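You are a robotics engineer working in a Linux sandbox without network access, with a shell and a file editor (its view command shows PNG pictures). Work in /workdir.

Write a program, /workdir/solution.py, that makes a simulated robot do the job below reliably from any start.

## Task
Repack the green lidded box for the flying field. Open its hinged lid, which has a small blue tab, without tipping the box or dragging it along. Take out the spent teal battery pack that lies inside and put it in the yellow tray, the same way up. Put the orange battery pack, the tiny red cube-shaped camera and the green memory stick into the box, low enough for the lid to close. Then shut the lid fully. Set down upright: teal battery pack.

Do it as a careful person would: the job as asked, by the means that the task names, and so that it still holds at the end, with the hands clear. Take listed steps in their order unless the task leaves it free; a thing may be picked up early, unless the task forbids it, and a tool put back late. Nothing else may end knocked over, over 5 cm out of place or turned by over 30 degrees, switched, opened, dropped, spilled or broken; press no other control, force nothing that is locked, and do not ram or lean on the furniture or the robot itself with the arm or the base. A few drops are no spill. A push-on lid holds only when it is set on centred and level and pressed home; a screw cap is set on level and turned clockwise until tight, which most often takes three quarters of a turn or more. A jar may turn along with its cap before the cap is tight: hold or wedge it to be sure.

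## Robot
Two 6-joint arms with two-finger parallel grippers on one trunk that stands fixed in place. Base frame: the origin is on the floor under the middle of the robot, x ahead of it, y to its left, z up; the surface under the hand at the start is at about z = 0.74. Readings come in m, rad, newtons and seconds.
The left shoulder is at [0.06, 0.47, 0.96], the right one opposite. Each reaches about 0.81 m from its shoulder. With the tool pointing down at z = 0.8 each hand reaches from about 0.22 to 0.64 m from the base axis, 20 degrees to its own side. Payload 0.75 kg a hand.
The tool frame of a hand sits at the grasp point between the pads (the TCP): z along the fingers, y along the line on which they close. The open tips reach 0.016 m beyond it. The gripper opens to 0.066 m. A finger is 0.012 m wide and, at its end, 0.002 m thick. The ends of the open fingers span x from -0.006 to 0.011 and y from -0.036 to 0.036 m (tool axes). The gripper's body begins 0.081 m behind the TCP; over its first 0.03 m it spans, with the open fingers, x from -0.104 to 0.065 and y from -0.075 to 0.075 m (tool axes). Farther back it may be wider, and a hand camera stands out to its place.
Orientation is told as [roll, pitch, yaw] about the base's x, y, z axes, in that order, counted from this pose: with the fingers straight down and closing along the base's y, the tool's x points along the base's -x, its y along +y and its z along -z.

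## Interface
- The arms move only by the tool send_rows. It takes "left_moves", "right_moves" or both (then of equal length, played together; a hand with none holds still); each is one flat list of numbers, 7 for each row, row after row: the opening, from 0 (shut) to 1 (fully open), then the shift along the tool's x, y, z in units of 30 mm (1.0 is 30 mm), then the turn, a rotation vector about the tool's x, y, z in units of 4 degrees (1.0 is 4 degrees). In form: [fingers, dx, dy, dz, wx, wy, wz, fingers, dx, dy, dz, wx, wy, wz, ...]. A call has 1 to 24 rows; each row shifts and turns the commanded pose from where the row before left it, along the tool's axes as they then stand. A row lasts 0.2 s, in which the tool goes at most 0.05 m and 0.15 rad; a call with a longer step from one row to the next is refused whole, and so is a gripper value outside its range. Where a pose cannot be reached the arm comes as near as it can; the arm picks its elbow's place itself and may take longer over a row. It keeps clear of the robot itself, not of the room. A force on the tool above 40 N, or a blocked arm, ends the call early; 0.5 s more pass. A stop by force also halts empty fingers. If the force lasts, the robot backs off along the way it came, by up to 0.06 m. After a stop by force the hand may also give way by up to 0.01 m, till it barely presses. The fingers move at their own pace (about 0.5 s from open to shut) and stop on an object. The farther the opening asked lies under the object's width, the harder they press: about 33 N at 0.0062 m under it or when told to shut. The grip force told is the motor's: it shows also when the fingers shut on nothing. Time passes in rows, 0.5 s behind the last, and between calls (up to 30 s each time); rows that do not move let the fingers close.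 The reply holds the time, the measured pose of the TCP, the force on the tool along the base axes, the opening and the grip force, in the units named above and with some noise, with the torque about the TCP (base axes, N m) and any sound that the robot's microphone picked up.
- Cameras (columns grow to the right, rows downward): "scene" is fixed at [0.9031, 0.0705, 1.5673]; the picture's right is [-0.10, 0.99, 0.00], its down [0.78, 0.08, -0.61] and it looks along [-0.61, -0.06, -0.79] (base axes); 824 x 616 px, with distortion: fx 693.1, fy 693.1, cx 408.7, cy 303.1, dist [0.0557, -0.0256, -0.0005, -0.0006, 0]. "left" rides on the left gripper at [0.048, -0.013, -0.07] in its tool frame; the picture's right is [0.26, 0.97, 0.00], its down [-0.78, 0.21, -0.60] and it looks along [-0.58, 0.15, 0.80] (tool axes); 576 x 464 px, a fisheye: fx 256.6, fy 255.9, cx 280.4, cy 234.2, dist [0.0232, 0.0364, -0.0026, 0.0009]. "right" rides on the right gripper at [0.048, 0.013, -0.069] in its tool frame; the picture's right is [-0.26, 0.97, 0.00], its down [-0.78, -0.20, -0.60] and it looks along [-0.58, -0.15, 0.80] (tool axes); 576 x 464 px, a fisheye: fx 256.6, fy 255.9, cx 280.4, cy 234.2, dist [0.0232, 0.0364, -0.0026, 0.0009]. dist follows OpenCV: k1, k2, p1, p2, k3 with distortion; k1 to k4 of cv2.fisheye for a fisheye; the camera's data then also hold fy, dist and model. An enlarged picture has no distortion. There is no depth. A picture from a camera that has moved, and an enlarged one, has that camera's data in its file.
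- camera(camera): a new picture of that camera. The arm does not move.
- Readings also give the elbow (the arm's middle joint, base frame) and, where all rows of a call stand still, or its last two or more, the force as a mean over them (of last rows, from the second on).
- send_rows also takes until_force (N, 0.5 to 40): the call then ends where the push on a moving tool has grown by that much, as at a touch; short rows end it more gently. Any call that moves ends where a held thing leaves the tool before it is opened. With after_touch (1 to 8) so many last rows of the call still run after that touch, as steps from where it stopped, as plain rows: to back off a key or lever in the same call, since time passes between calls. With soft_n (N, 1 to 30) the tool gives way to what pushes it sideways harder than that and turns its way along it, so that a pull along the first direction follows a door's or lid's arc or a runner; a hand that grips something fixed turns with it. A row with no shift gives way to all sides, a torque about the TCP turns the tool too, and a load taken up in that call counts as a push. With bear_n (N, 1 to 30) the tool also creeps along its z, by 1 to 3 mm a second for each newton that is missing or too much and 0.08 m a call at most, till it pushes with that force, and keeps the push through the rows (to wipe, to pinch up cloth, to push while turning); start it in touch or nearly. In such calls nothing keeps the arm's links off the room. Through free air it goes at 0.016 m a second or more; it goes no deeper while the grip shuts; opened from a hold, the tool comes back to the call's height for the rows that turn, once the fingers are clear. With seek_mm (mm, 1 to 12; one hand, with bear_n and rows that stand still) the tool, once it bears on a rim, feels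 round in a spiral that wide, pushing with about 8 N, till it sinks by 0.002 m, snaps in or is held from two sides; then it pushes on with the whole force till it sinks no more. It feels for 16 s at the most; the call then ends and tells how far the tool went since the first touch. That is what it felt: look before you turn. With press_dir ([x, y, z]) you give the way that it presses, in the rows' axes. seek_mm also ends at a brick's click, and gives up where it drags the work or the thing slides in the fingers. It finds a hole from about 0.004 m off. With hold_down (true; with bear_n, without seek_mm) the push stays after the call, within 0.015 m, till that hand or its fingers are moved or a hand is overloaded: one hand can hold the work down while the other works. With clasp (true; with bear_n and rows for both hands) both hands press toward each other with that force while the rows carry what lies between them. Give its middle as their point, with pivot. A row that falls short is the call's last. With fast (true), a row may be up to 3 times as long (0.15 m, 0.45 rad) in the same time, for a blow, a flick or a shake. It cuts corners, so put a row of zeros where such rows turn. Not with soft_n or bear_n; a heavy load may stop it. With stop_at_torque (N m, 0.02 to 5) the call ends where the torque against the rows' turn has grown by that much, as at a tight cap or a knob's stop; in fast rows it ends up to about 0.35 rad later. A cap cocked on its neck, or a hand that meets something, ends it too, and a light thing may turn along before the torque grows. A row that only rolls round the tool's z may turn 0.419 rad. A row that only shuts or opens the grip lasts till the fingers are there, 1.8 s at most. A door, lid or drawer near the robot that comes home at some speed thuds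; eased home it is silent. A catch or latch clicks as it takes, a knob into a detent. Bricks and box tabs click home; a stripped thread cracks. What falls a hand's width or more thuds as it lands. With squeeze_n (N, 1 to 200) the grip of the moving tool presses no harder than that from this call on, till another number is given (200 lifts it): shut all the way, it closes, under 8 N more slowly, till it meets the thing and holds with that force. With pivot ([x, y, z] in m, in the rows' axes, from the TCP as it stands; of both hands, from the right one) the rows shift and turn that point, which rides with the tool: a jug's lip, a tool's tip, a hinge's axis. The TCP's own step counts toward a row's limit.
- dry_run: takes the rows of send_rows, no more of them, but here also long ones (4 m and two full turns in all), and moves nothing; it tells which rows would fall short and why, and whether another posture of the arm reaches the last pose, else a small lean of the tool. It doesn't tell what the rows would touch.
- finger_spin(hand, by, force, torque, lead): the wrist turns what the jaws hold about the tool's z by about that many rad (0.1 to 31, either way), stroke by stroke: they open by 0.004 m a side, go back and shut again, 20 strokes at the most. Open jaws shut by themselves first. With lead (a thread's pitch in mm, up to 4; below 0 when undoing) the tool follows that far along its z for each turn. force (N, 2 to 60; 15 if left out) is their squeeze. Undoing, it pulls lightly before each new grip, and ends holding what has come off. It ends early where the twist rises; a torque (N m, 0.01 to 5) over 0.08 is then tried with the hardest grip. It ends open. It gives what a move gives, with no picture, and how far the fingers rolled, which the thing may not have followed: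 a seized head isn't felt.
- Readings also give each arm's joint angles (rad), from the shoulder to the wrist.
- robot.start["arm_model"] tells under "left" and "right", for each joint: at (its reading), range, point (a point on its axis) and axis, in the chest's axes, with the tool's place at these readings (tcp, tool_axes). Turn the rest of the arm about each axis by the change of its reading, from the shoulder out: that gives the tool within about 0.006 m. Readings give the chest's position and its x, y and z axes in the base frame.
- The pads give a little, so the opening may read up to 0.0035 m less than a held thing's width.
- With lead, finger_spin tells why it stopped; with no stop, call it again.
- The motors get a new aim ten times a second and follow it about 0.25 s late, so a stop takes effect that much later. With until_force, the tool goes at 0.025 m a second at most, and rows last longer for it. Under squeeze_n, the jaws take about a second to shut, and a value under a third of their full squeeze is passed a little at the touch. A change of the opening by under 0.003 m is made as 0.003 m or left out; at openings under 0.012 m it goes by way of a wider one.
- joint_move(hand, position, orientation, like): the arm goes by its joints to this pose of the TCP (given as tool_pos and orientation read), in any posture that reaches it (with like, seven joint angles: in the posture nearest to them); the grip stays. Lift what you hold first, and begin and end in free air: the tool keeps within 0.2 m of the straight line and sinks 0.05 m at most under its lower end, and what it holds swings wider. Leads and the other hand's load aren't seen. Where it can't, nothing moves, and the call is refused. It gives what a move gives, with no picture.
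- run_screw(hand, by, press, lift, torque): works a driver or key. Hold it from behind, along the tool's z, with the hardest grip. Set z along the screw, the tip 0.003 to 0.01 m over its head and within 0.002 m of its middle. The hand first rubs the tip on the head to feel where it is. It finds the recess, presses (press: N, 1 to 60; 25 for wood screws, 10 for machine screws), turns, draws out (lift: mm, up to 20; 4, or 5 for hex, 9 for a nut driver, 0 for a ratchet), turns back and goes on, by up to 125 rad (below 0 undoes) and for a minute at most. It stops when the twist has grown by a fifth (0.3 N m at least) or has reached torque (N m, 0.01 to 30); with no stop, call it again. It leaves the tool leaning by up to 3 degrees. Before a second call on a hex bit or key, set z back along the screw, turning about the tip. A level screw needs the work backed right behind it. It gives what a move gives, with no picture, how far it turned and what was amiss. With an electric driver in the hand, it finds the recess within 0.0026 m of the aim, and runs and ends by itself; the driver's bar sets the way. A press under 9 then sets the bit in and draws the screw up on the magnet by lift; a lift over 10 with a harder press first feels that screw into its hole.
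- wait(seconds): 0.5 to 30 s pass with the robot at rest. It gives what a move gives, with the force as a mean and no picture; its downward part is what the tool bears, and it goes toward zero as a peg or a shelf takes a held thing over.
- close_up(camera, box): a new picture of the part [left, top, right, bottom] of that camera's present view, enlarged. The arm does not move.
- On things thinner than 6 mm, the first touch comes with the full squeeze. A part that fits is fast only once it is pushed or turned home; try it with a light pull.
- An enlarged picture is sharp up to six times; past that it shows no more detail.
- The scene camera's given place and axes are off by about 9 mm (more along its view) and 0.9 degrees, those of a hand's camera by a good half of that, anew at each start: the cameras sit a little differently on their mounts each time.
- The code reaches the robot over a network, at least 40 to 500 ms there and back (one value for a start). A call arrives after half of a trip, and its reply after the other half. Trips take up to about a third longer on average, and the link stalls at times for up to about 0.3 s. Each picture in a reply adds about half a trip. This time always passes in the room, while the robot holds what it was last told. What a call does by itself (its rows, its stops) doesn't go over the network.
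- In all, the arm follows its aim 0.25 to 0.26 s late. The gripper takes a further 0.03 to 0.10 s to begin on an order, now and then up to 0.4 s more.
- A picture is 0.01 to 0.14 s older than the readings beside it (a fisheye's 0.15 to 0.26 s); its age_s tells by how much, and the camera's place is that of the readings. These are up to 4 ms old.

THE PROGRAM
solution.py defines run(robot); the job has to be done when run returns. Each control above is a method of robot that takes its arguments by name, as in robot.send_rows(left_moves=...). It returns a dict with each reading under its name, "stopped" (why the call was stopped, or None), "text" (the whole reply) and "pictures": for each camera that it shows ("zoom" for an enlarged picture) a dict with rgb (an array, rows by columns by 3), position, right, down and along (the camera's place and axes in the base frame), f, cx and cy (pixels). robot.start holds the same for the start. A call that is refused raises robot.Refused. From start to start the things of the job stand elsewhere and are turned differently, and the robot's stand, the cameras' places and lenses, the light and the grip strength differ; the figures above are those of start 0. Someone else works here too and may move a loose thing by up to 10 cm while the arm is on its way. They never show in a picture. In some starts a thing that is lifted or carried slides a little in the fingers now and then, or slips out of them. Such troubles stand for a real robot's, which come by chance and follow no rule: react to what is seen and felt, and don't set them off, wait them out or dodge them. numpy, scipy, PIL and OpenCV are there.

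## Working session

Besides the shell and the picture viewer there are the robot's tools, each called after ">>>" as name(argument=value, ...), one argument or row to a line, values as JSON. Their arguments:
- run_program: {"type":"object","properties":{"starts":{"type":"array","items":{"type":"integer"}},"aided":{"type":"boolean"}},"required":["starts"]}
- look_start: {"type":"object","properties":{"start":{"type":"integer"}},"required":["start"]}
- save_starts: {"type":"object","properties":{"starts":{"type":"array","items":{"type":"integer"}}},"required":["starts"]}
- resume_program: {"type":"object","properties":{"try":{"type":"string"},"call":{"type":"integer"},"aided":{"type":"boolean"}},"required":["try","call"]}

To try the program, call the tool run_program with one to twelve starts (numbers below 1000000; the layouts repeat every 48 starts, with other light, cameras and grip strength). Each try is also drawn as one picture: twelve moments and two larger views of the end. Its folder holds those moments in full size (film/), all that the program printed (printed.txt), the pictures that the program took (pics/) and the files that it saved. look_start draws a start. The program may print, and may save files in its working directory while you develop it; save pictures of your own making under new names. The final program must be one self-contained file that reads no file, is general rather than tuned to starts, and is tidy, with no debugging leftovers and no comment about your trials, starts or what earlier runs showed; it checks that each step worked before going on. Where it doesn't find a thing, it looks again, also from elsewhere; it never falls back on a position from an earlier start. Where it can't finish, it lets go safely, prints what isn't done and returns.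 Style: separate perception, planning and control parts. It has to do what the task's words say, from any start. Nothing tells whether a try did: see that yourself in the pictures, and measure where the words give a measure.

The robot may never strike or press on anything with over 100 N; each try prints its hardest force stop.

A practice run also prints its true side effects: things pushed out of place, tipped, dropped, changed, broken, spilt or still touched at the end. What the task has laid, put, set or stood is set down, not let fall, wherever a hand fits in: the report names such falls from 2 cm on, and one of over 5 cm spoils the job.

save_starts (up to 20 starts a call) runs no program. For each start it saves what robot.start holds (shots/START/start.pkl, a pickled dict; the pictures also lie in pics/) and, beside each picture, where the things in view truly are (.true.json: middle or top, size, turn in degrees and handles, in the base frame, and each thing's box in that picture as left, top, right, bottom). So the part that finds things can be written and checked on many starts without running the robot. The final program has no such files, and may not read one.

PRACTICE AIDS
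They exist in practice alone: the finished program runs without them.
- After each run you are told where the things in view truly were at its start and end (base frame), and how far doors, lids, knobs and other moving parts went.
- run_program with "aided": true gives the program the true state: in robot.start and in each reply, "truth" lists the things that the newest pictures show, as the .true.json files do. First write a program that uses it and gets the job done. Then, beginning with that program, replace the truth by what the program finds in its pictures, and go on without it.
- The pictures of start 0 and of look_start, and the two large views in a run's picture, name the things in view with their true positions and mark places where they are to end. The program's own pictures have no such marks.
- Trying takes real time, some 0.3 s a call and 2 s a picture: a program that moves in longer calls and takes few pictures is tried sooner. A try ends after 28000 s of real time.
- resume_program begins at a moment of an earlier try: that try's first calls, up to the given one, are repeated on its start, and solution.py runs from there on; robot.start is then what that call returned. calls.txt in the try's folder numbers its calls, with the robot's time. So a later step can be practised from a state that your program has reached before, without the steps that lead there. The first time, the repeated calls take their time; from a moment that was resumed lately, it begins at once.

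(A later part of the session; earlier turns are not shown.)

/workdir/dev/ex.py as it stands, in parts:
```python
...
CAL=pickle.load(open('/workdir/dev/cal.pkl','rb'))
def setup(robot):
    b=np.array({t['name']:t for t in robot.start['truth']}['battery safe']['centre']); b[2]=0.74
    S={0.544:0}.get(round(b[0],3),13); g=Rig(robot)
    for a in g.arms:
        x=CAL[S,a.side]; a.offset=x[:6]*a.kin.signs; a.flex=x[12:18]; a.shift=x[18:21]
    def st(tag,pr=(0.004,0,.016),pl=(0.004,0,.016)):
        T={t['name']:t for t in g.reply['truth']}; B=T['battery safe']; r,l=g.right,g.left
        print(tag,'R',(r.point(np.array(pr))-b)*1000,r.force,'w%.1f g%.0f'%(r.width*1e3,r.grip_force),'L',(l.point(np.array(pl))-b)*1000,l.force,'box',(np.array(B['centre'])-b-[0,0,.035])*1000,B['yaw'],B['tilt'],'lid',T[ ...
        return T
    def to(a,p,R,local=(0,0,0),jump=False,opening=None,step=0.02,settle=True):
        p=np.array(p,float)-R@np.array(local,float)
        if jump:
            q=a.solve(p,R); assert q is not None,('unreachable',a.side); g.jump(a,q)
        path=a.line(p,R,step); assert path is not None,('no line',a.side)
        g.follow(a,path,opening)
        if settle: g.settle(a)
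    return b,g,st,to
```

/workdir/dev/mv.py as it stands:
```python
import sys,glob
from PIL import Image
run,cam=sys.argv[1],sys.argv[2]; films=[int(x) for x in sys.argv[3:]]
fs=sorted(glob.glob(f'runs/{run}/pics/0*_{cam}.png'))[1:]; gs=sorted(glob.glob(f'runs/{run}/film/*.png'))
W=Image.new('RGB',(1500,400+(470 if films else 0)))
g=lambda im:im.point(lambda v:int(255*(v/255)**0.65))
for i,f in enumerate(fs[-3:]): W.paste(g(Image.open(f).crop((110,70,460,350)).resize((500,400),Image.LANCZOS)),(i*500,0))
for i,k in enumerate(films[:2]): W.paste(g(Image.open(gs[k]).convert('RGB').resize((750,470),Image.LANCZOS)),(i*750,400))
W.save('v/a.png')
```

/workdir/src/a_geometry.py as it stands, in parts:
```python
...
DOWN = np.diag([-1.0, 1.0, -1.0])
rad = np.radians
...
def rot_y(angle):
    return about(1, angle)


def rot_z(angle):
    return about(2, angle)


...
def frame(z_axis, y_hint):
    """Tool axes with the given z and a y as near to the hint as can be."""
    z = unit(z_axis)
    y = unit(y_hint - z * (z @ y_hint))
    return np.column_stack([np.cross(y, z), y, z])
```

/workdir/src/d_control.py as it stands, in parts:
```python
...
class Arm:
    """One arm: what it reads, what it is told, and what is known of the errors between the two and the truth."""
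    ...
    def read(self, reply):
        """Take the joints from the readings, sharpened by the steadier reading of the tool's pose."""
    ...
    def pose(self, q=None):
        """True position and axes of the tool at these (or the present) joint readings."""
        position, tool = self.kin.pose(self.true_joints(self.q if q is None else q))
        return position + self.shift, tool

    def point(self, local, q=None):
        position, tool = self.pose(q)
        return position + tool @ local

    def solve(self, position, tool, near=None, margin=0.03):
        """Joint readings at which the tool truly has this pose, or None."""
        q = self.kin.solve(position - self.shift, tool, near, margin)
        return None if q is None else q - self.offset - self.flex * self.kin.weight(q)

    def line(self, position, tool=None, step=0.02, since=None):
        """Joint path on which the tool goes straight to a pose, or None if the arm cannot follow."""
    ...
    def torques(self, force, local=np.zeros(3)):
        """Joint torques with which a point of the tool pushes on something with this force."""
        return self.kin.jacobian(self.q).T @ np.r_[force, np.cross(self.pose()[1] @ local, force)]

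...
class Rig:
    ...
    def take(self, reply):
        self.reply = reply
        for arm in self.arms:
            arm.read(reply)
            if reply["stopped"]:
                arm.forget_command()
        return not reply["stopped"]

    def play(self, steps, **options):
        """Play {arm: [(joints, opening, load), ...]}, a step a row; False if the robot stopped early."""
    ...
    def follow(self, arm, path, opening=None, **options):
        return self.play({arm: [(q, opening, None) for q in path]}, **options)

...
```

```bash
cd /workdir; cat > dev/t.py <<'E'
exec(open('/workdir/dev/ex.py').read())
st=pickle.load(open('shots/13/start.pkl','rb'))
np.set_printoptions(precision=3)
a=Arm(st,'right'); x=CAL[13,'right']; a.offset=x[:6]*a.kin.signs; a.flex=x[12:18]; a.shift=x[18:21]; b=np.array([.51,-.048,.74]); print(x[:6],x[12:18])
t=rad(52); R=rot_y(rad(-8))@rot_z(rad(-3))@frame(np.array([0,np.sin(t),-np.cos(t)]),X)
if R[2,0]>0: R=R@rot_z(np.pi)
sg=np.sign(R[0,1]); B=np.array([-.006,-sg*.033,.016])
for k in range(0,15,2):
    Q=rot_y(rad(-1.5*k))@R; print(k,a.solve(b+[-.066,-.08,.047]-Q@B,Q,margin=-1))
E
python dev/t.py; python dev/mv.py 020_start13 scene 8 11; ls runs/020_start13/pics runs/020_start13/film
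```

```text
[ 0.02   0.005 -0.003 -0.067 -0.01  -0.001] [ 0.     0.     0.001  0.004  0.    -0.   ]
0 [ 0.383  0.689  1.776  1.576  0.752 -2.424]
2 [ 0.389  0.676  1.805  1.639  0.729 -2.519]
4 [ 0.396  0.664  1.833  1.707  0.711 -2.619]
6 [ 0.403  0.654  1.861  1.78   0.697 -2.723]
8 [ 0.41   0.645  1.888  1.857  0.687 -2.831]
10 [ 0.417  0.637  1.914  1.937  0.682 -2.942]
12 [ 0.424  0.631  1.939  2.019  0.683 -3.054]
14 [0.431 0.626 1.963 2.1   0.689 3.117]
runs/020_start13/film:
00_0s.png
01_5s.png
02_5s.png
03_11s.png
04_16s.png
05_23s.png
06_23s.png
07_28s.png
08_34s.png
09_41s.png
10_41s.png
11_44s.png

runs/020_start13/pics:
000_left.json
000_left.png
000_right.json
000_right.png
000_scene.json
000_scene.png
```

View /workdir/runs/020_start13/film.png

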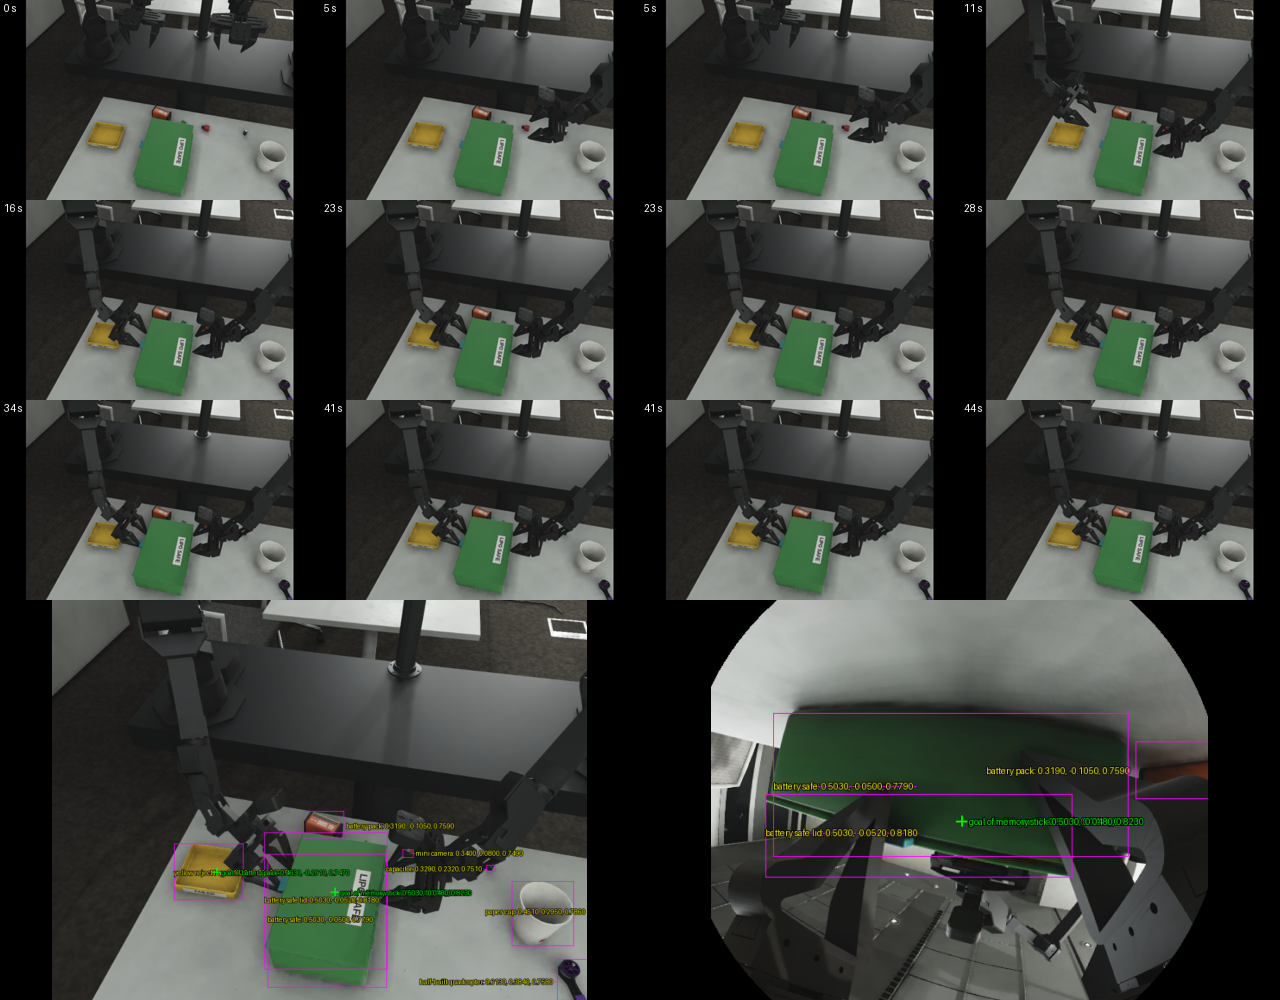

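```bash
cd /workdir; pip list 2>/dev/null | head -40 | tr '\n' ';'; cat > solution.py <<'E'
exec(open('/workdir/dev/ex.py').read())
def run(robot):
    b,g,st,to=setup(robot); r,l=g.right,g.left; log=[]
    def ori(m,t,edge):
        R=frame(np.array([0,m*np.sin(rad(t)),-np.cos(rad(t))]),X)
        return R@rot_z(np.pi) if R[2,0]*edge<0 else R
    def test(tag):
        out=''
        for s in (3,5,7,10,13,16,20,25):
            g.play({r:[(r.goal,0.03,None)]*6},squeeze_n=s); out+=' %d:%.1f/%.1f'%(s,r.width*1e3,r.grip_force)
            if r.width<0.045: break
        print(tag,out)
    test('air'); g.play({r:[(r.goal,0.066,None)]*4},squeeze_n=200)
    L=ori(-1,40,-1); M=np.array([-.006,0,.016])
    to(l,b+[-.06,.12,.16],L,M,jump=True,opening=0.066); to(l,b+[-.06,.086,.045],L,M)
    for edge,t in ((-1,52),(-1,35),(1,45)):
        R=ori(1,t,edge); B=np.array([-.006 if edge<0 else .010,0,.016])
        to(r,b+[-.06,-.12,.16],R,B,jump=edge>0 or t==52,opening=0.066); to(r,b+[-.06,-.088,.05],R,B)
        to(l,b+[-.06,.080,.05],L,M,settle=False,step=.003); to(r,b+[-.06,-.080,.05],R,B,settle=False,step=.003)
        for N in (10,20):
            g.play({a:[(a.goal,None,a.torques(m*N*Y,loc))]*2 for a,m,loc in ((r,1,B),(l,-1,M))})
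        st('N%d'%N,B,M); test('edge%d t%d'%(edge,t)); st('after',B,M)
        g.play({a:[(a.goal,None,a.load*k) for k in (.6,.3,0)] for a in (r,l)},squeeze_n=200)
        to(r,b+[-.06,-.10,.05],R,B,settle=False);to(r,b+[-.06,-.12,.16],R,B,settle=False,opening=0.066)
    to(l,b+[-.06,.12,.2],L,M,settle=False)
    R=ori(1,0,1) if 0 else rot_z(np.pi/2)@DOWN; B=np.array([0,0,.016])
    to(r,b+[-.03,-.02,.16],R,B); to(r,b+[-.03,-.02,.075],R,B,step=.005)
    g.play({r:[(r.goal,None,r.torques(-N*Z,B)) for N in (5,10,15,20,20)]}); st('lid',B,M); test('lid')
    g.play({r:[(r.goal,None,r.load*k) for k in (.6,.3,0)]},squeeze_n=200); to(r,b+[-.03,-.02,.16],R,B,settle=False)
E
```

```text
(no output)
```

>>> run_program(
  starts=[13],
  aided=true,
)

```text
start 13: the program crashed; ended at 90 s after 51 calls; force stops 0; side effects: none; picture: runs/021_start13/film.png
truly, at the start (base frame, m): battery safe lid middle [0.51, -0.049, 0.813], turned to -0.0 degrees (shut 0.0, open 115.0); yellow reject tray middle [0.463, -0.291, 0.75], turned 93.0 degrees; battery pack middle [0.319, -0.105, 0.759], turned -105.0 degrees; battery safe middle [0.51, -0.048, 0.775], turned 0.0 degrees; mini camera middle [0.34, 0.08, 0.749], turned -8.0 degrees; memory stick middle [0.345, -0.017, 0.744], turned -24.0 degrees; capacitor middle [0.329, 0.232, 0.751], turned 45.0 degrees; paper cup middle [0.451, 0.295, 0.786], turned 133.0 degrees; capacitor middle [0.387, 0.353, 0.751], turned 96.0 degrees
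truly, at the end (base frame, m): battery safe lid middle [0.491, -0.045, 0.813], turned to -0.0 degrees (shut 0.0, open 115.0); yellow reject tray middle [0.463, -0.291, 0.75], turned 93.0 degrees; battery pack middle [0.319, -0.105, 0.759], turned -105.0 degrees; battery safe middle [0.491, -0.044, 0.775], turned 0.0 degrees; mini camera middle [0.34, 0.08, 0.749], turned -8.0 degrees; memory stick middle [0.345, -0.017, 0.744], turned -24.0 degrees; paper cup middle [0.451, 0.295, 0.786], turned 133.0 degrees; capacitor middle [0.329, 0.232, 0.751], turned 45.0 degrees; wire reel middle [0.718, 0.131, 0.753], turned -49.0 degrees; capacitor middle [0.387, 0.353, 0.751], turned 96.0 degrees; half-built quadcopter middle [0.613, 0.384, 0.758], turned 63.0 degrees
truly, parts that move: battery safe lid turns from 0 (shut) to 115 (open) degrees: -0 at the start, -0 to -0 on the way, -0 at the end
air  3:39.1/0.0
N20 R [-57.7 -79.3  56.5] [  6.3 -20.4  -8.9] w66.1 g0 L [-57.1  78.   58.6] [ 7.  14.6 -3. ] box [0. 1. 0.] 0.0 0 lid -0.0
edge-1 t52  3:30.1/0.1
after R [-57.7 -79.4  57.2] [  6.6 -19.1  -8. ] w30.1 g0 L [-56.5  78.1  59.2] [ 6.  14.7 -2. ] box [0. 1. 0.] 0.0 0 lid -0.0
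N20 R [-57.9 -79.5  50.8] [ 11.  -15.7  -5.6] w66.1 g0 L [-54.5  78.9  52.8] [ 7.5 14.5 -6.5] box [0. 3. 1.] 1.0 0 lid 0.0
edge-1 t35  3:29.7/0.8
after R [-56.5 -79.7  52. ] [  3.4 -19.1  -6.5] w29.7 g1 L [-53.4  78.8  54.5] [ 2.7 17.8 -6.7] box [-17.   2.   1.] 1.0 1 lid 0.0
N20 R [-57.8 -77.6  53.7] [  6.5 -18.7  -4.7] w66.1 g0 L [-59.2  81.2  49.1] [ 9.5 15.8 -8.3] box [-19.   4.   0.] 0.0 0 lid -0.0
edge1 t45  3:30.1/0.0
after R [-57.1 -77.8  54.9] [  4.4 -19.   -5.1] w30.1 g0 L [-58.6  81.1  50.8] [ 9.3 15.7 -7.9] box [-19.   4.   0.] 0.0 0 lid -0.0
Traceback (most recent call last):
  File "solution.py", line 27, in run
    to(r,b+[-.03,-.02,.16],R,B); to(r,b+[-.03,-.02,.075],R,B,step=.005)
    ~~^^^^^^^^^^^^^^^^^^^^^^^^^
  File "<string>", line 18, in to
AssertionError: ('no line', 'right')
```

```bash
cd /workdir; cat >> dev/ex.py <<'E'
def ori(m,t,edge,az=0):
    R=frame(np.array([0,m*np.sin(rad(t)),-np.cos(rad(t))]),X)
    return rot_z(rad(-m*az))@(R@rot_z(np.pi) if R[2,0]*edge<0 else R)
E
cat > solution.py <<'E'
exec(open('/workdir/dev/ex.py').read())
def run(robot):
    b,g,st,to=setup(robot); r,l=g.right,g.left; log=[]
    L=ori(-1,30,-1); M=np.array([-.006,0,.016])
    to(l,b+[-.06,.12,.16],L,M,jump=True,opening=0.066); to(l,b+[-.06,.086,.055],L,M)
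    to(l,b+[-.06,.080,.055],L,M,settle=False,step=.003); L0=l.goal
    for edge,t in ((-1,22),(-1,28),(-1,34),(-1,40),(-1,50),(1,35)):
        R=ori(1,t,edge); B=np.array([-.006 if edge<0 else .010,0,.016])
        to(r,b+[-.06,-.10,.1 if edge<0 else .17],R,B,jump=edge>0 or t==22,opening=0.0); to(r,b+[-.06,-.088,.062],R,B)
        to(r,b+[-.06,-.080,.062],R,B,settle=False,step=.003)
        for N in (8,16):
            g.play({a:[(a.goal,None,a.torques(m*N*Y,loc))]*2 for a,m,loc in ((r,1,B),(l,-1,M))})
        st('edge%d t%d'%(edge,t),B,M); out=''; z0=r.point(B)[2]
        for k in range(7):
            g.follow(r,r.line(r.pose(r.goal)[0]-.004*Z,step=.002)); p=r.point(B); out+=' (%.0f,%.0f|%.0f,%.0f)'%((p-b)[0]*1e3,(p[2]-r.point(B,r.goal)[2])*1e3,r.force[1],r.force[2])
            if p[2]<z0-.012: break
        print('   ',out); st('   after',B,M)
        g.play({a:[(a.goal if a is l else a.q,None,a.load*k) for k in (.6,.3,0)] for a in (r,l)})
        to(r,b+[-.06,-.10,.06],R,B,settle=False);to(r,b+[-.06,-.10,.1 if t<50 else .17],R,B,settle=False)
E
```

```text
(no output)
```

>>> run_program(
  starts=[13],
  aided=true,
)

```text
start 13: the program ran to its end; ended at 138 s after 98 calls; force stops 0; side effects: none; picture: runs/022_start13/film.png
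truly, at the start (base frame, m): battery safe lid middle [0.51, -0.049, 0.813], turned to -0.0 degrees (shut 0.0, open 115.0); yellow reject tray middle [0.463, -0.291, 0.75], turned 93.0 degrees; battery pack middle [0.319, -0.105, 0.759], turned -105.0 degrees; battery safe middle [0.51, -0.048, 0.775], turned 0.0 degrees; mini camera middle [0.34, 0.08, 0.749], turned -8.0 degrees; memory stick middle [0.345, -0.017, 0.744], turned -24.0 degrees; capacitor middle [0.329, 0.232, 0.751], turned 45.0 degrees; paper cup middle [0.451, 0.295, 0.786], turned 133.0 degrees; capacitor middle [0.387, 0.353, 0.751], turned 96.0 degrees
truly, at the end (base frame, m): battery safe lid middle [0.51, -0.046, 0.813], turned to -0.0 degrees (shut 0.0, open 115.0); yellow reject tray middle [0.463, -0.291, 0.75], turned 93.0 degrees; battery pack middle [0.319, -0.105, 0.759], turned -105.0 degrees; battery safe middle [0.51, -0.045, 0.775], turned 0.0 degrees; mini camera middle [0.34, 0.08, 0.749], turned -8.0 degrees; memory stick middle [0.345, -0.017, 0.744], turned -24.0 degrees; capacitor middle [0.329, 0.232, 0.751], turned 45.0 degrees; paper cup middle [0.451, 0.295, 0.786], turned 133.0 degrees; wire reel middle [0.718, 0.131, 0.753], turned -49.0 degrees; capacitor middle [0.387, 0.353, 0.751], turned 96.0 degrees; half-built quadcopter middle [0.613, 0.384, 0.758], turned 63.0 degrees
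truly, parts that move: battery safe lid turns from 0 (shut) to 115 (open) degrees: -0 at the start, -0 to -0 on the way, -0 at the end
edge-1 t22 R [-58.7 -78.   63.7] [ 10.9 -10.4  -5.4] w0.0 g22 L [-61.   77.1  56.4] [ 0.1 13.8 -8. ] box [0. 1. 0.] 0.0 0 lid -0.0
     (-63,-1|-17,6) (-63,-2|-17,6) (-63,-2|-18,6)
   after R [-63.3 -78.1  47.5] [ -3.4 -17.5   5.7] w0.0 g21 L [-59.9  76.7  58.5] [ 6.6  8.8 -7.2] box [0. 1. 0.] 0.0 0 lid -0.0
edge-1 t28 R [-59.4 -77.   65.1] [ -4.3 -18.8  -4.5] w0.0 g22 L [-58.2  78.2  57.8] [ 7.   9.8 -5.3] box [0. 2. 0.] 0.0 0 lid -0.0
     (-62,-2|-14,7) (-63,-3|-17,6)
   after R [-63.  -77.8  51. ] [ -3.  -17.2   6.1] w0.0 g21 L [-57.7  77.3  59.3] [ 6.9  9.1 -5.2] box [0. 1. 0.] 0.0 0 lid -0.0
edge-1 t34 R [-61.  -75.1  66.3] [  7.7 -11.4  -6.1] w0.0 g21 L [-60.2  80.6  56. ] [ 7.3  9.8 -7. ] box [0. 4. 0.] 0.0 0 lid -0.0
     (-62,2|-15,6) (-63,2|-15,6) (-63,-0|-16,6)
   after R [-63.4 -75.6  49.9] [ -2.9 -15.5   6.4] w0.0 g21 L [-59.1  79.9  58. ] [ 7.3  8.8 -6.5] box [0. 4. 0.] 0.0 0 lid -0.0
edge-1 t40 R [-59.7 -77.6  64.8] [  4.2 -14.1  -6.7] w0.0 g21 L [-57.7  78.4  58.3] [ 2.9 15.2 -5.2] box [0. 2. 0.] 0.0 0 lid -0.0
     (-59,2|-17,6) (-59,0|-20,6) (-60,1|-19,6)
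   after R [-59.5 -77.7  51.1] [ -3.5 -18.7   6.3] w0.0 g21 L [-56.6  78.1  59.9] [ 3.2 14.5 -4.2] box [0. 2. 0.] 0.0 0 lid -0.0
edge-1 t50 R [-61.1 -77.1  63.9] [ -2.9 -16.9  -8. ] w0.0 g21 L [-60.8  79.   56.1] [ 2.6 15.4 -7. ] box [0. 3. 0.] 0.0 0 lid -0.0
     (-61,0|-22,7) (-60,2|-21,9) (-60,2|-20,7)
   after R [-60.4 -77.3  51.8] [ -6.8 -20.3   6.7] w0.0 g21 L [-59.3  78.9  58.6] [ 3.9 13.4 -5.9] box [0. 3. 0.] 0.0 0 lid -0.0
edge1 t35 R [-59.4 -78.3  65.8] [  8.1 -13.4  -6.4] w0.0 g21 L [-58.   79.6  56.2] [ 1.6 15.  -5.3] box [0. 3. 0.] 0.0 0 lid -0.0
     (-61,2|-14,6) (-62,2|-15,7) (-63,1|-16,7)
   after R [-62.9 -79.1  50.7] [ -1.6 -15.7   6.8] w0.0 g21 L [-57.1  78.3  58.9] [ 2.1 13.6 -5.4] box [0. 2. 0.] 0.0 0 lid -0.0
```

```bash
cd /workdir; cat > solution.py <<'E'
exec(open('/workdir/dev/ex.py').read())
def run(robot):
    b,g,st,to=setup(robot); r,l=g.right,g.left; log=[]
    L=ori(-1,30,-1); M=np.array([-.002,0,.016])
    to(l,b+[-.06,.12,.16],L,M,jump=True,opening=0.066); to(l,b+[-.06,.086,.062],L,M)
    to(l,b+[-.06,.080,.062],L,M,settle=False,step=.003); L0=l.goal
    def T(): 
        t={t['name']:t for t in g.reply['truth']}; return t['battery safe lid']['now'],t['battery safe']['tilt']
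    for edge,t in ((1,50),):
        R=ori(1,t,edge); B=np.array([-.002 if edge<0 else .009,0,.016])
        to(r,b+[-.06,-.10,.17],R,B,jump=True,opening=0.0); to(r,b+[-.06,-.088,.061],R,B)
        to(r,b+[-.06,-.080,.061],R,B,settle=False,step=.003)
        for N in (8,18):
            g.play({a:[(a.goal,None,a.torques(m*N*Y,loc))]*2 for a,m,loc in ((r,1,B),(l,-1,M))})
        st('edge%d t%d'%(edge,t),B,M); z0=r.point(B)[2]
        robot.close_up(camera='right',box=[180,200,380,360])
        for d,n in ((.002,9),(-.004,10)):
          for k in range(n):
            g.follow(r,r.line(r.pose(r.goal)[0]+d*Z,step=.002)); p=r.point(B); print((p-b)*1e3,'lag %.1f'%((p[2]-r.point(B,r.goal)[2])*1e3),r.force,'L',(l.point(M)-b)*1e3,T())
            if d>0 and p[2]>b[2]+.0735 or d<0 and p[2]<b[2]+.06: break
          robot.close_up(camera='right',box=[180,200,380,360])
        g.play({a:[(a.goal if a is l else a.q,None,a.load*k) for k in (.6,.3,0)] for a in (r,l)})
        to(r,b+[-.06,-.10,.06],R,B,settle=False)
E
```

```text
(no output)
```

>>> run_program(
  starts=[13],
  aided=true,
)

```text
start 13: the program ran to its end; ended at 56 s after 43 calls; force stops 1, the hardest at 40 N; side effects: battery safe lid is still touched; picture: runs/023_start13/film.png
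truly, at the start (base frame, m): battery safe lid middle [0.51, -0.049, 0.813], turned to -0.0 degrees (shut 0.0, open 115.0); yellow reject tray middle [0.463, -0.291, 0.75], turned 93.0 degrees; battery pack middle [0.319, -0.105, 0.759], turned -105.0 degrees; battery safe middle [0.51, -0.048, 0.775], turned 0.0 degrees; mini camera middle [0.34, 0.08, 0.749], turned -8.0 degrees; memory stick middle [0.345, -0.017, 0.744], turned -24.0 degrees; capacitor middle [0.329, 0.232, 0.751], turned 45.0 degrees; paper cup middle [0.451, 0.295, 0.786], turned 133.0 degrees; capacitor middle [0.387, 0.353, 0.751], turned 96.0 degrees
truly, at the end (base frame, m): battery safe lid middle [0.51, -0.046, 0.813], turned to -0.0 degrees (shut 0.0, open 115.0); yellow reject tray middle [0.463, -0.291, 0.75], turned 93.0 degrees; battery pack middle [0.319, -0.105, 0.759], turned -105.0 degrees; battery safe middle [0.51, -0.046, 0.775], turned 0.0 degrees; mini camera middle [0.34, 0.08, 0.749], turned -8.0 degrees; memory stick middle [0.345, -0.017, 0.744], turned -24.0 degrees; capacitor middle [0.329, 0.232, 0.751], turned 45.0 degrees; paper cup middle [0.451, 0.295, 0.786], turned 133.0 degrees; wire reel middle [0.718, 0.131, 0.753], turned -49.0 degrees; capacitor middle [0.387, 0.353, 0.751], turned 96.0 degrees; half-built quadcopter middle [0.613, 0.384, 0.758], turned 63.0 degrees
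truly, parts that move: battery safe lid turns from 0 (shut) to 115 (open) degrees: -0 at the start, -0 to 0.1 on the way, -0 at the end
edge1 t50 R [-55.2 -81.5  65.3] [ 13.2 -17.9  -6.1] w0.0 g21 L [-56.4  80.5  63.1] [16.1  7.5 -7. ] box [0. 1. 0.] 0.0 0 lid -0.0
[-60.7 -81.6  62.1] lag -0.8 [ 10.9 -14.8  -9.8] L [-55.5  80.2  64.6] (-0.0, 0)
[-61.5 -81.8  62.3] lag -2.6 [  9.2 -16.2 -10.3] L [-55.6  80.2  64.9] (-0.0, 0)
[-61.6 -82.   64.1] lag -2.8 [ 13.3 -14.5 -11.5] L [-55.8  80.   65.3] (-0.0, 0)
[-61.7 -82.1  66.3] lag -2.7 [ 11.9 -13.8 -11.6] L [-55.7  79.9  65.6] (-0.0, 0)
[-61.8 -81.6  70.2] lag -0.7 [ 14.6 -11.9 -11.1] L [-55.7  79.4  66.2] (0.1, 0)
[-62.2 -81.7  70.4] lag -2.5 [ 13.4 -11.9 -12.6] L [-55.7  79.3  66.6] (0.1, 0)
[-63.5 -82.3  70.4] lag -4.4 [ 15.1 -12.1 -13.8] L [-56.   79.   66.9] (0.1, 0)
[-64.2 -82.5  71.9] lag -4.9 [ 15.4 -12.  -13.7] L [-56.   78.9  67.4] (0.1, 1)
[-64.4 -82.5  74. ] lag -4.8 [ 11.9 -12.3 -13.9] L [-56.   78.6  67.6] (0.1, 1)
[-65.2 -82.9  72.5] lag -2.3 [-10.9 -21.4   4. ] L [-57.   77.8  68.8] (0.1, 1)
[-63.3 -82.4  70.5] lag -0.2 [-12.4 -25.2   6.2] L [-56.9  78.1  69. ] (0.1, 0)
[-59.1 -82.   70.2] lag 3.4 [-12.9 -27.7   9.4] L [-56.7  78.4  69.3] (0.1, 0)
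[-56.2 -82.   70.3] lag 7.6 [-11.5 -27.9  12.4] L [-56.5  78.5  69.5] (0.1, 0)
[-52.3 -81.6  70. ] lag 11.3 [-11.7 -28.6  14.9] L [-55.9  79.   69.3] (0.1, 0)
[-50.8 -81.3  69.7] lag 15.0 [ -7.2 -27.9  16.1] L [-55.6  79.3  69.4] (0.1, 0)
[-48.8 -81.   69.4] lag 18.7 [-11.8 -29.9  20.7] L [-55.3  79.5  69.5] (-0.0, 1)
[-48.2 -80.2  69.5] lag 22.8 [-10.5 -28.6  23.6] L [-54.6  80.3  69.5] (-0.0, 1)
[-46.9 -80.2  69.5] lag 0.0 [-2.1 -0.5  0.2] L [-53.9  82.3  69.7] (-0.0, 0)
[-44.2 -80.   69.9] lag 4.4 [-9.3 -6.   2.5] L [-53.5  82.5  69.6] (0.0, 0)
```

```bash
cd /workdir; cat > solution.py <<'E'
exec(open('/workdir/dev/ex.py').read())
def run(robot):
    b,g,st,to=setup(robot); r,l=g.right,g.left; log=[]
    def T(): 
        t={t['name']:t for t in g.reply['truth']}; return t['battery safe lid']['now'],t['battery safe']['tilt']
    L=ori(-1,30,-1); M=np.array([-.002,0,.016])
    to(l,b+[-.04,.12,.16],L,M,jump=True,opening=0.066); to(l,b+[-.04,.086,.055],L,M)
    w=.046; R=rot_z(rad(-3))@rot_y(rad(24))@ori(1,50,1); sg=np.sign(R[0,1]); B=np.array([.009,-sg*(w/2+.001),.016]); A=np.array([.009,sg*w/2,.016])
    to(r,b+[-.05,-.11,.17],R,B,jump=True,opening=w); to(r,b+[-.05,-.105,.062],R,B,settle=False); to(r,b+[-.05,-.086,.062],R,B)
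    def show(tag):
        p=r.point(B); print(tag,'B',(p-b)*1e3,'lag %.1f'%((p[2]-r.point(B,r.goal)[2])*1e3),'A',(r.point(A)-b)*1e3,'lag %.1f'%((r.point(A)[2]-r.point(A,r.goal)[2])*1e3),r.force,'tq%.2f'%g.reply['right_torque'][1],'L',(l.point(M)-b)*1e3,T(),*[l for l in g.reply['text'].split('\n') if not l.startswith(('left','right','chest','t:'))])
    to(l,b+[-.04,.080,.055],L,M,settle=False,step=.003); to(r,b+[-.05,-.080,.062],R,B,settle=False,step=.003)
    def squeeze(H,V): g.play({r:[(r.goal,None,r.torques(H*Y-V*Z,B))]*2,l:[(l.goal,None,l.torques(-H*Y,M))]*2})
    squeeze(8,0); squeeze(16,0); show('squeezed')
    for k in range(7):
        g.follow(r,r.line(r.pose(r.goal)[0]+.002*Z,step=.002)); show('up')
    g.follow(r,r.line(r.pose(r.goal)[0]+(r.point(B)-r.point(B,r.goal))[2]*Z,step=.002))
    squeeze(22,4); show('down'); squeeze(25,6); show('down')
    robot.camera(camera='right')
    for k in range(14):
        pb=r.point(B,r.goal); R=rot_y(rad(-1.5))@r.pose(r.goal)[1]
        g.follow(r,r.line(pb-R@B,R,step=.002)); show('roll')
        if T()[0]>2.5 or T()[1]>4 or g.reply['stopped']: break
    robot.camera(camera='right'); robot.camera(camera='scene')
    g.play({a:[(a.goal,None,a.load*k) for k in (.6,.3,0)] for a in (r,l)}); show('free'); st('free',B,M)
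    to(r,r.point(B)+[0,-.03,0],r.pose()[1],B,settle=False,step=.003); st('out',B,M)
E
```

```text
(no output)
```

>>> run_program(
  starts=[13],
  aided=true,
)

```text
start 13: the program ran to its end; ended at 67 s after 46 calls; force stops 0; side effects: none; picture: runs/024_start13/film.png
truly, at the start (base frame, m): battery safe lid middle [0.51, -0.049, 0.813], turned to -0.0 degrees (shut 0.0, open 115.0); yellow reject tray middle [0.463, -0.291, 0.75], turned 93.0 degrees; battery pack middle [0.319, -0.105, 0.759], turned -105.0 degrees; battery safe middle [0.51, -0.048, 0.775], turned 0.0 degrees; mini camera middle [0.34, 0.08, 0.749], turned -8.0 degrees; memory stick middle [0.345, -0.017, 0.744], turned -24.0 degrees; capacitor middle [0.329, 0.232, 0.751], turned 45.0 degrees; paper cup middle [0.451, 0.295, 0.786], turned 133.0 degrees; capacitor middle [0.387, 0.353, 0.751], turned 96.0 degrees
truly, at the end (base frame, m): battery safe lid middle [0.51, -0.051, 0.817], turned to 2.6 degrees (shut 0.0, open 115.0); battery pack middle [0.51, -0.05, 0.766], turned 0.0 degrees; yellow reject tray middle [0.463, -0.291, 0.75], turned 93.0 degrees; battery pack middle [0.319, -0.105, 0.759], turned -105.0 degrees; battery safe middle [0.51, -0.05, 0.775], turned 0.0 degrees; mini camera middle [0.34, 0.08, 0.749], turned -8.0 degrees; memory stick middle [0.345, -0.017, 0.744], turned -24.0 degrees; capacitor middle [0.329, 0.232, 0.751], turned 45.0 degrees; paper cup middle [0.451, 0.295, 0.786], turned 133.0 degrees; wire reel middle [0.718, 0.131, 0.753], turned -49.0 degrees; capacitor middle [0.387, 0.353, 0.751], turned 96.0 degrees; half-built quadcopter middle [0.613, 0.384, 0.758], turned 63.0 degrees
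truly, parts that move: battery safe lid turns from 0 (shut) to 115 (open) degrees: -0 at the start, -0 to 3.1 on the way, 2.6 at the end

up B [-53.1 -83.2  70.1] lag -5.7 A [-10.3 -85.2  50.8] lag -5.9 [ 14.1 -11.4 -13.2] tq-0.24 L [-32.6  78.1  63.1] (0.1, 0)
down B [-52.1 -83.3  69.2] lag -0.9 A [ -9.2 -85.1  50.2] lag -0.7 [  8.5 -22.    7.2] tq0.14 L [-32.   77.9  64. ] (0.1, 0)
down B [-52.4 -82.9  69.3] lag -0.8 A [ -9.6 -84.9  50.1] lag -0.8 [  9.1 -24.1   8.7] tq0.27 L [-31.8  77.6  64.3] (0.1, 0)
roll B [-52.4 -83.5  69.6] lag -0.5 A [ -8.9 -85.4  51.9] lag -0.2 [ 17.5 -20.3  -5. ] tq0.16 L [-31.5  77.4  65.1] (0.1, 0)
roll B [-51.3 -83.4  69.7] lag -0.3 A [ -7.3 -85.7  53.3] lag 0.1 [ 17.9 -20.   -6.1] tq0.20 L [-31.3  77.5  65.8] (0.1, 0)
roll B [-51.3 -83.5  69.6] lag -0.4 A [ -7.  -85.4  54. ] lag -0.3 [ 18.1 -20.8  -3.9] tq0.23 L [-31.   77.5  66.3] (0.1, 0)
roll B [-49.4 -83.4  69.6] lag -0.4 A [ -4.6 -85.5  55.4] lag -0.0 [ 17.4 -20.7  -2.7] tq0.20 L [-30.7  77.4  67. ] (0.1, 0)
roll B [-49.9 -83.6  69.5] lag -0.4 A [ -4.9 -85.8  56.1] lag -0.5 [ 17.1 -21.3  -3.1] tq0.22 L [-30.5  77.3  67.3] (0.1, 0)
roll B [-47.8 -83.8  69.7] lag -0.2 A [ -2.4 -86.3  57.7] lag -0.1 [ 17.7 -19.2  -4.3] tq0.24 L [-30.6  77.1  67.7] (0.0, 0)
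roll B [-49.6 -83.6  69.5] lag -0.5 A [ -3.9 -85.8  58.7] lag -0.2 [ 16.9 -21.2  -4.4] tq0.26 L [-30.5  76.8  68.1] (0.0, 0)
roll B [-48.5 -83.7  69.6] lag -0.3 A [ -2.6 -86.   60. ] lag -0.2 [ 18.2 -20.7  -3.9] tq0.19 L [-30.6  76.7  68.2] (0.0, 0)
roll B [-48.  -83.7  69.4] lag -0.4 A [ -2.  -86.4  60.5] lag -0.7 [ 16.  -21.7  -2.4] tq0.45 L [-30.7  76.7  68.2] (0.1, 0)
roll B [-48.2 -84.   69.3] lag -0.6 A [ -2.  -87.   61.1] lag -1.4 [ 16.4 -22.2  -2.8] tq0.69 L [-30.8  76.7  68.3] (0.1, 0)
roll B [-48.1 -83.9  69.3] lag -0.6 A [ -1.8 -87.5  61.8] lag -1.9 [ 14.7 -21.6  -3. ] tq0.80 L [-30.9  76.7  68.4] (0.1, 0)
roll B [-47.2 -84.2  69.4] lag -0.4 A [ -0.8 -87.8  63.1] lag -1.8 [ 15.5 -21.8  -4.7] tq0.82 L [-31.2  76.7  68.5] (0.4, 0)
roll B [-46.9 -84.3  69.6] lag -0.2 A [ -0.3 -87.8  65. ] lag -1.0 [ 10.4 -25.4  -2.1] tq0.48 L [-31.1  76.6  68.6] (1.1, 0)
roll B [-47.3 -84.3  69.3] lag -0.5 A [ -0.4 -86.9  66.8] lag -0.5 [ 15.5 -22.7  -3.5] tq0.35 L [-31.4  76.5  69.2] (3.1, 0)
free B [-49.4 -84.3  69.3] lag -0.5 A [ -2.5 -86.6  66.9] lag -0.4 [13.8  4.8 -9.5] tq-0.14 L [-31.7  77.6  67.9] (2.6, 0)
free R [-49.4 -84.3  69.3] [13.8  4.8 -9.5] w45.9 g0 L [-31.7  77.6  67.9] [-4.8  5.9 11.5] box [ 0. -2.  0.] 0.0 0 lid 2.6
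out R [ -50.4 -115.6   67.4] [ 13.8   5.8 -10.6] w46.1 g0 L [-37.   80.2  54.3] [-7.2  6.7  2.7] box [ 0. -2.  0.] 0.0 0 lid 2.6
```

```bash
cd /workdir; head -9 runs/024_start13/printed.txt | cut -c1-170; cp solution.py dev/catch_run.py; ls runs/024_start13/pics; python - <<'E'
import cv2,numpy as np,glob
f=sorted(glob.glob('runs/024_start13/pics/*.png'))[3:]
im=[cv2.imread(x) for x in f]; print(f)
im=[cv2.resize(i,(int(i.shape[1]*464/i.shape[0]),464)) for i in im]
cv2.imwrite('v/a.png',np.clip(np.hstack(im)*1.5,0,255).astype('uint8'))
E
tail -5 runs/024_start13/calls.txt
```

```text
squeezed B [-46.9 -82.9  65.1] lag 3.1 A [ -3.8 -84.9  46.5] lag 3.6 [ -5.4 -19.6  -7. ] tq-0.19 L [-34.6  79.   59.3] (-0.0, 0)
up B [-51.6 -83.1  63.6] lag -0.4 A [ -8.7 -85.   44.4] lag -0.4 [ 14.3 -12.  -10.5] tq-0.23 L [-34.2  78.7  60.2] (-0.0, 0)
up B [-52.1 -83.   64.1] lag -1.8 A [ -9.3 -84.8  44.9] lag -1.9 [ 14.  -12.2  -9.8] tq-0.12 L [-33.8  78.7  60.5] (-0.0, 0)
up B [-52.4 -83.3  66.2] lag -1.7 A [ -9.5 -85.1  47.1] lag -1.7 [ 16.9 -11.8 -11.8] tq-0.15 L [-33.4  78.5  61.3] (-0.0, 0)
up B [-52.8 -83.3  66.9] lag -3.0 A [ -9.9 -85.2  47.6] lag -3.2 [ 11.3 -14.1 -10.5] tq-0.19 L [-33.3  78.5  61.8] (-0.0, 0)
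up B [-52.4 -83.5  68.9] lag -3.0 A [ -9.5 -85.4  49.7] lag -3.1 [ 13.2 -12.6 -11. ] tq-0.19 L [-33.   78.6  62.2] (-0.0, 0)
up B [-53.1 -83.2  69.6] lag -4.2 A [-10.3 -85.1  50.3] lag -4.5 [ 18.6  -9.9 -12.8] tq-0.17 L [-32.9  78.3  62.7] (0.1, 0)
up B [-53.1 -83.2  70.1] lag -5.7 A [-10.3 -85.2  50.8] lag -5.9 [ 14.1 -11.4 -13.2] tq-0.24 L [-32.6  78.1  63.1] (0.1, 0)
down B [-52.1 -83.3  69.2] lag -0.9 A [ -9.2 -85.1  50.2] lag -0.7 [  8.5 -22.    7.2] tq0.14 L [-32.   77.9  64. ] (0.1, 0)
000_left.json
000_left.png
000_right.json
000_right.png
000_scene.json
000_scene.png
034_right.json
034_right.png
053_right.json
053_right.png
054_scene.json
054_scene.png
['runs/024_start13/pics/034_right.png', 'runs/024_start13/pics/053_right.png', 'runs/024_start13/pics/054_scene.png']
42 60.5 s send_rows
43 61.0 s camera
44 61.6 s camera
45 63.5 s send_rows
46 66.9 s send_rows
```

View /workdir/v/a.png

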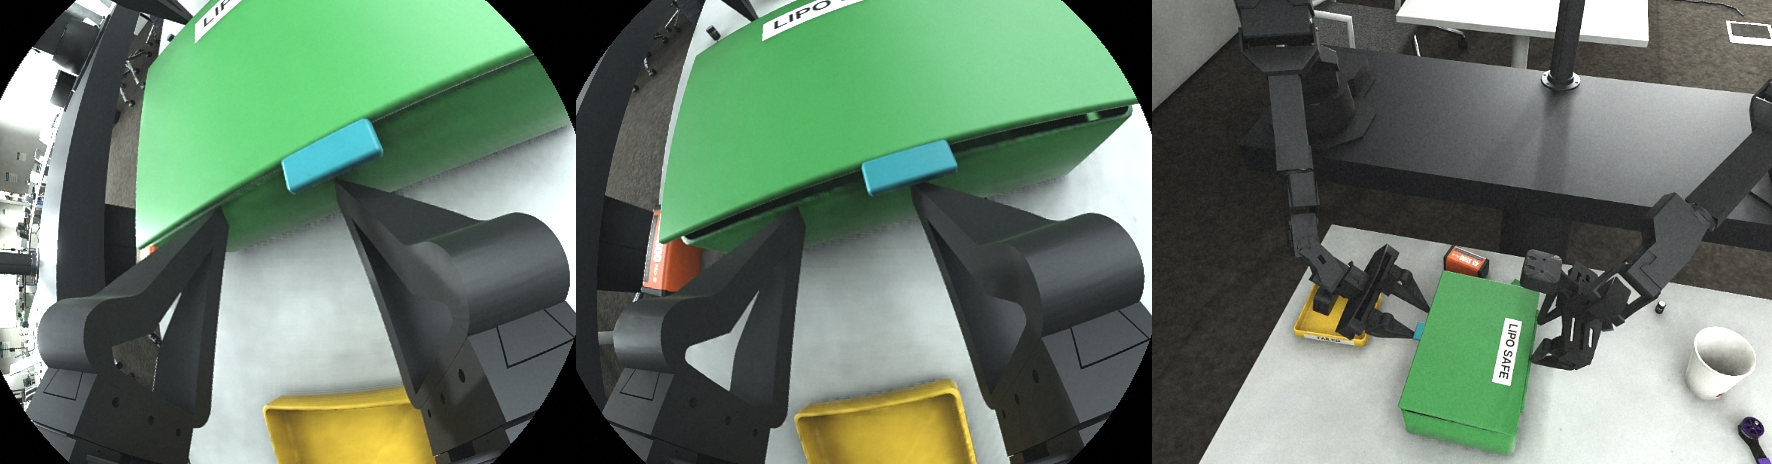

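```bash
cd /workdir; python - <<'E'
s=open('dev/ex.py').read()
s=s.replace("def setup(robot):\n","def setup(robot,S=None):\n    if S is not None: robot.start={**pickle.load(open(f'/workdir/shots/{S}/start.pkl','rb')),**robot.start}\n")
s=s.replace("S={0.544:0}.get(round(b[0],3),13); g","S={0.544:0}.get(round(b[0],3),13) if S is None else S; g")
open('dev/ex.py','w').write(s)
E
cat > solution.py <<'E'
exec(open('/workdir/dev/ex.py').read())
def run(robot):
    print(list(robot.start))
    b,g,st,to=setup(robot,13); r,l=g.right,g.left
    def T(): 
        t={t['name']:t for t in g.reply['truth']}; return t['battery safe lid']['now'],t['battery safe']['tilt'],t['battery safe']['centre']
    to(l,l.pose()[0]+[0,.03,0],l.pose()[1],settle=False); to(l,b+[-.1,.3,.3],l.pose()[1],settle=False)
    R=ori(1,50,1); B=np.array([.009,0,.016]); h=b+[0,.081,.071]
    def arc(a,rr=.152): return h+rr*np.array([0,-np.cos(rad(a)),np.sin(rad(a))])
    to(r,b+[0,-.11,.065],R,B,opening=0.0); to(r,b+[0,-.084,.064],R,B); st('under',B)
    to(r,b+[0,-.083,.080],R,B,settle=False,step=.004); to(r,arc(4),R,B,settle=False,step=.004); st('in',B)
    a=4
    for e in (20,10,45,35,70,60,85,75,92,82,100,90,108,98,113):
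        path=[]; q=r.goal
        for k in np.linspace(a,e,int(abs(e-a)/3)+2)[1:]:
            Rk=ori(1,50+min(k,90)/3,1,az=min(k,90)/3); q=r.solve(arc(k)-Rk@B,Rk,q); path.append(q)
        g.follow(r,path); t1=T(); a=e
        g.take(robot.wait(seconds=2)); print(e,t1,T()[0],r.force,*[l for l in g.reply['text'].split('\n') if not l.startswith(('left','right','chest','t:'))])
        if e==85: robot.camera(camera='right'); robot.camera(camera='scene')
    R=ori(1,10,1,az=60); to(r,b+[-.03,-.06,.2],R); robot.camera(camera='right'); t=robot.camera(camera='scene')['truth']
    for x in t: print(x)
E
```

```text
(no output)
```

>>> resume_program(
  try="024_start13",
  call=46,
  aided=true,
)

```text
start 13: the program crashed; ended at 164 s after 44 calls; force stops 0; side effects: battery safe lid is still touched; picture: runs/025_start13/film.png
truly, at the start (base frame, m): battery safe lid middle [0.51, -0.049, 0.813], turned to -0.0 degrees (shut 0.0, open 115.0); yellow reject tray middle [0.463, -0.291, 0.75], turned 93.0 degrees; battery pack middle [0.319, -0.105, 0.759], turned -105.0 degrees; battery safe middle [0.51, -0.048, 0.775], turned 0.0 degrees; mini camera middle [0.34, 0.08, 0.749], turned -8.0 degrees; memory stick middle [0.345, -0.017, 0.744], turned -24.0 degrees; capacitor middle [0.329, 0.232, 0.751], turned 45.0 degrees; paper cup middle [0.451, 0.295, 0.786], turned 133.0 degrees; capacitor middle [0.387, 0.353, 0.751], turned 96.0 degrees
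truly, at the end (base frame, m): battery safe lid middle [0.51, 0.077, 0.887], turned to 108.6 degrees (shut 0.0, open 115.0); battery pack middle [0.511, -0.033, 0.766], turned 1.0 degrees; yellow reject tray middle [0.463, -0.291, 0.75], turned 93.0 degrees; battery pack middle [0.319, -0.105, 0.759], turned -105.0 degrees; battery safe middle [0.511, -0.032, 0.775], turned 1.0 degrees; mini camera middle [0.34, 0.08, 0.749], turned -8.0 degrees; memory stick middle [0.345, -0.017, 0.744], turned -24.0 degrees; paper cup middle [0.451, 0.295, 0.786], turned 133.0 degrees; wire reel middle [0.718, 0.131, 0.753], turned -49.0 degrees; capacitor middle [0.329, 0.232, 0.751], turned 45.0 degrees; capacitor middle [0.387, 0.353, 0.751], turned 96.0 degrees; half-built quadcopter middle [0.613, 0.384, 0.758], turned 63.0 degrees; speed controller middle [0.494, 0.518, 0.743], turned 31.0 degrees; power lead middle [0.39, 0.562, 0.744], turned -82.0 degrees
truly, parts that move: battery safe lid turns from 0 (shut) to 115 (open) degrees: -0 at the start, -0 to 108.6 on the way, 108.6 at the end
['stopped', 'text', 't', 'left_tool_pos', 'left_orientation', 'left_wrist_force', 'left_torque', 'left_width', 'left_grip_force', 'left_joint angles', 'left_elbow', 'right_tool_pos', 'right_orientation', 'right_wrist_force', 'right_torque', 'right_width', 'right_grip_force', 'right_joint angles', 'right_elbow', "right joints allow a turn about the tool's z of", 'chest position', 'chest axes', 'truth', 'pictures', 'arm_model']
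under R [  0.7 -82.9  70.2] [2.8 1.9 1.5] w0.0 g21 L [-99.4 296.  290.5] [ 3.8 -2.6 -3.9] box [0. 7. 0.] 0.0 0 lid 2.6
in R [  2.5 -73.3  88.9] [-13.6  -7.7   3.4] w0.0 g21 L [-99.3 296.3 291.2] [ 0.4 -0.7 -5.2] box [ 1. 16.  0.] 1.0 0 lid 7.5
20 (21.0, 0, [0.511, -0.033, 0.775]) 21.1 [13.7  4.8 -8.6]
10 (13.7, 0, [0.511, -0.033, 0.775]) 13.6 [-11.8  -3.8   3.4]
45 (43.3, 0, [0.511, -0.033, 0.775]) 43.6 [14.3  5.8 -8.1]
35 (43.6, 0, [0.511, -0.032, 0.775]) 43.6 [-10.3  -4.3   2.5]
70 (66.3, 0, [0.511, -0.032, 0.775]) 66.5 [-9.1 -8.3  3.5]
60 (66.6, 0, [0.511, -0.032, 0.775]) 66.6 [12.4  7.9 -5.5]
85 (80.4, 0, [0.511, -0.032, 0.775]) 80.8 [-7.9 -9.3  3. ]
75 (80.9, 0, [0.511, -0.032, 0.775]) 80.9 [12.3 10.1 -6.4]
92 (86.5, 0, [0.511, -0.032, 0.775]) 86.8 [-8.6 -9.9  4.1]
82 (86.8, 0, [0.511, -0.032, 0.775]) 86.8 [11.3 10.3 -7.3]
100 (94.4, 0, [0.511, -0.032, 0.775]) 94.7 [ -8.1 -10.4   3.8]
90 (94.7, 0, [0.511, -0.032, 0.775]) 94.7 [11.8 11.4 -6.8]
108 (103.1, 0, [0.511, -0.032, 0.775]) 103.4 [ -7.7 -12.3   3.3]
98 (103.4, 0, [0.511, -0.032, 0.775]) 103.4 [11.  11.6 -7.3]
113 (108.3, 0, [0.511, -0.032, 0.775]) 108.6 [-10.7 -11.3   3.3]
Traceback (most recent call last):
  File "solution.py", line 20, in run
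    R=ori(1,10,1,az=60); to(r,b+[-.03,-.06,.2],R); robot.camera(camera='right'); t=robot.camera(camera='scene')['truth']
                         ~~^^^^^^^^^^^^^^^^^^^^^^
  File "<string>", line 19, in to
AssertionError: ('no line', 'right')
```

```bash
cd /workdir; tail -2 runs/025_start13/calls.txt; cat > solution.py <<'E'
exec(open('/workdir/dev/ex.py').read())
def run(robot):
    b,g,st,to=setup(robot,13); r,l=g.right,g.left; b=b+[0,.016,0]
    to(r,r.pose()[0]+[-.02,-.08,.02],r.pose()[1],settle=False)
    R=ori(1,15,1,az=50); to(r,b+[-.03,-.05,.17],R,jump=True,opening=.066); robot.camera(camera='right'); t=robot.camera(camera='scene')['truth']
    robot.close_up(camera='right',box=[170,60,410,260])
    for x in t:
        if 'batt' in x['name']: print(x)
E
```

```text
89 161.2 s send_rows
90 164.1 s wait
```

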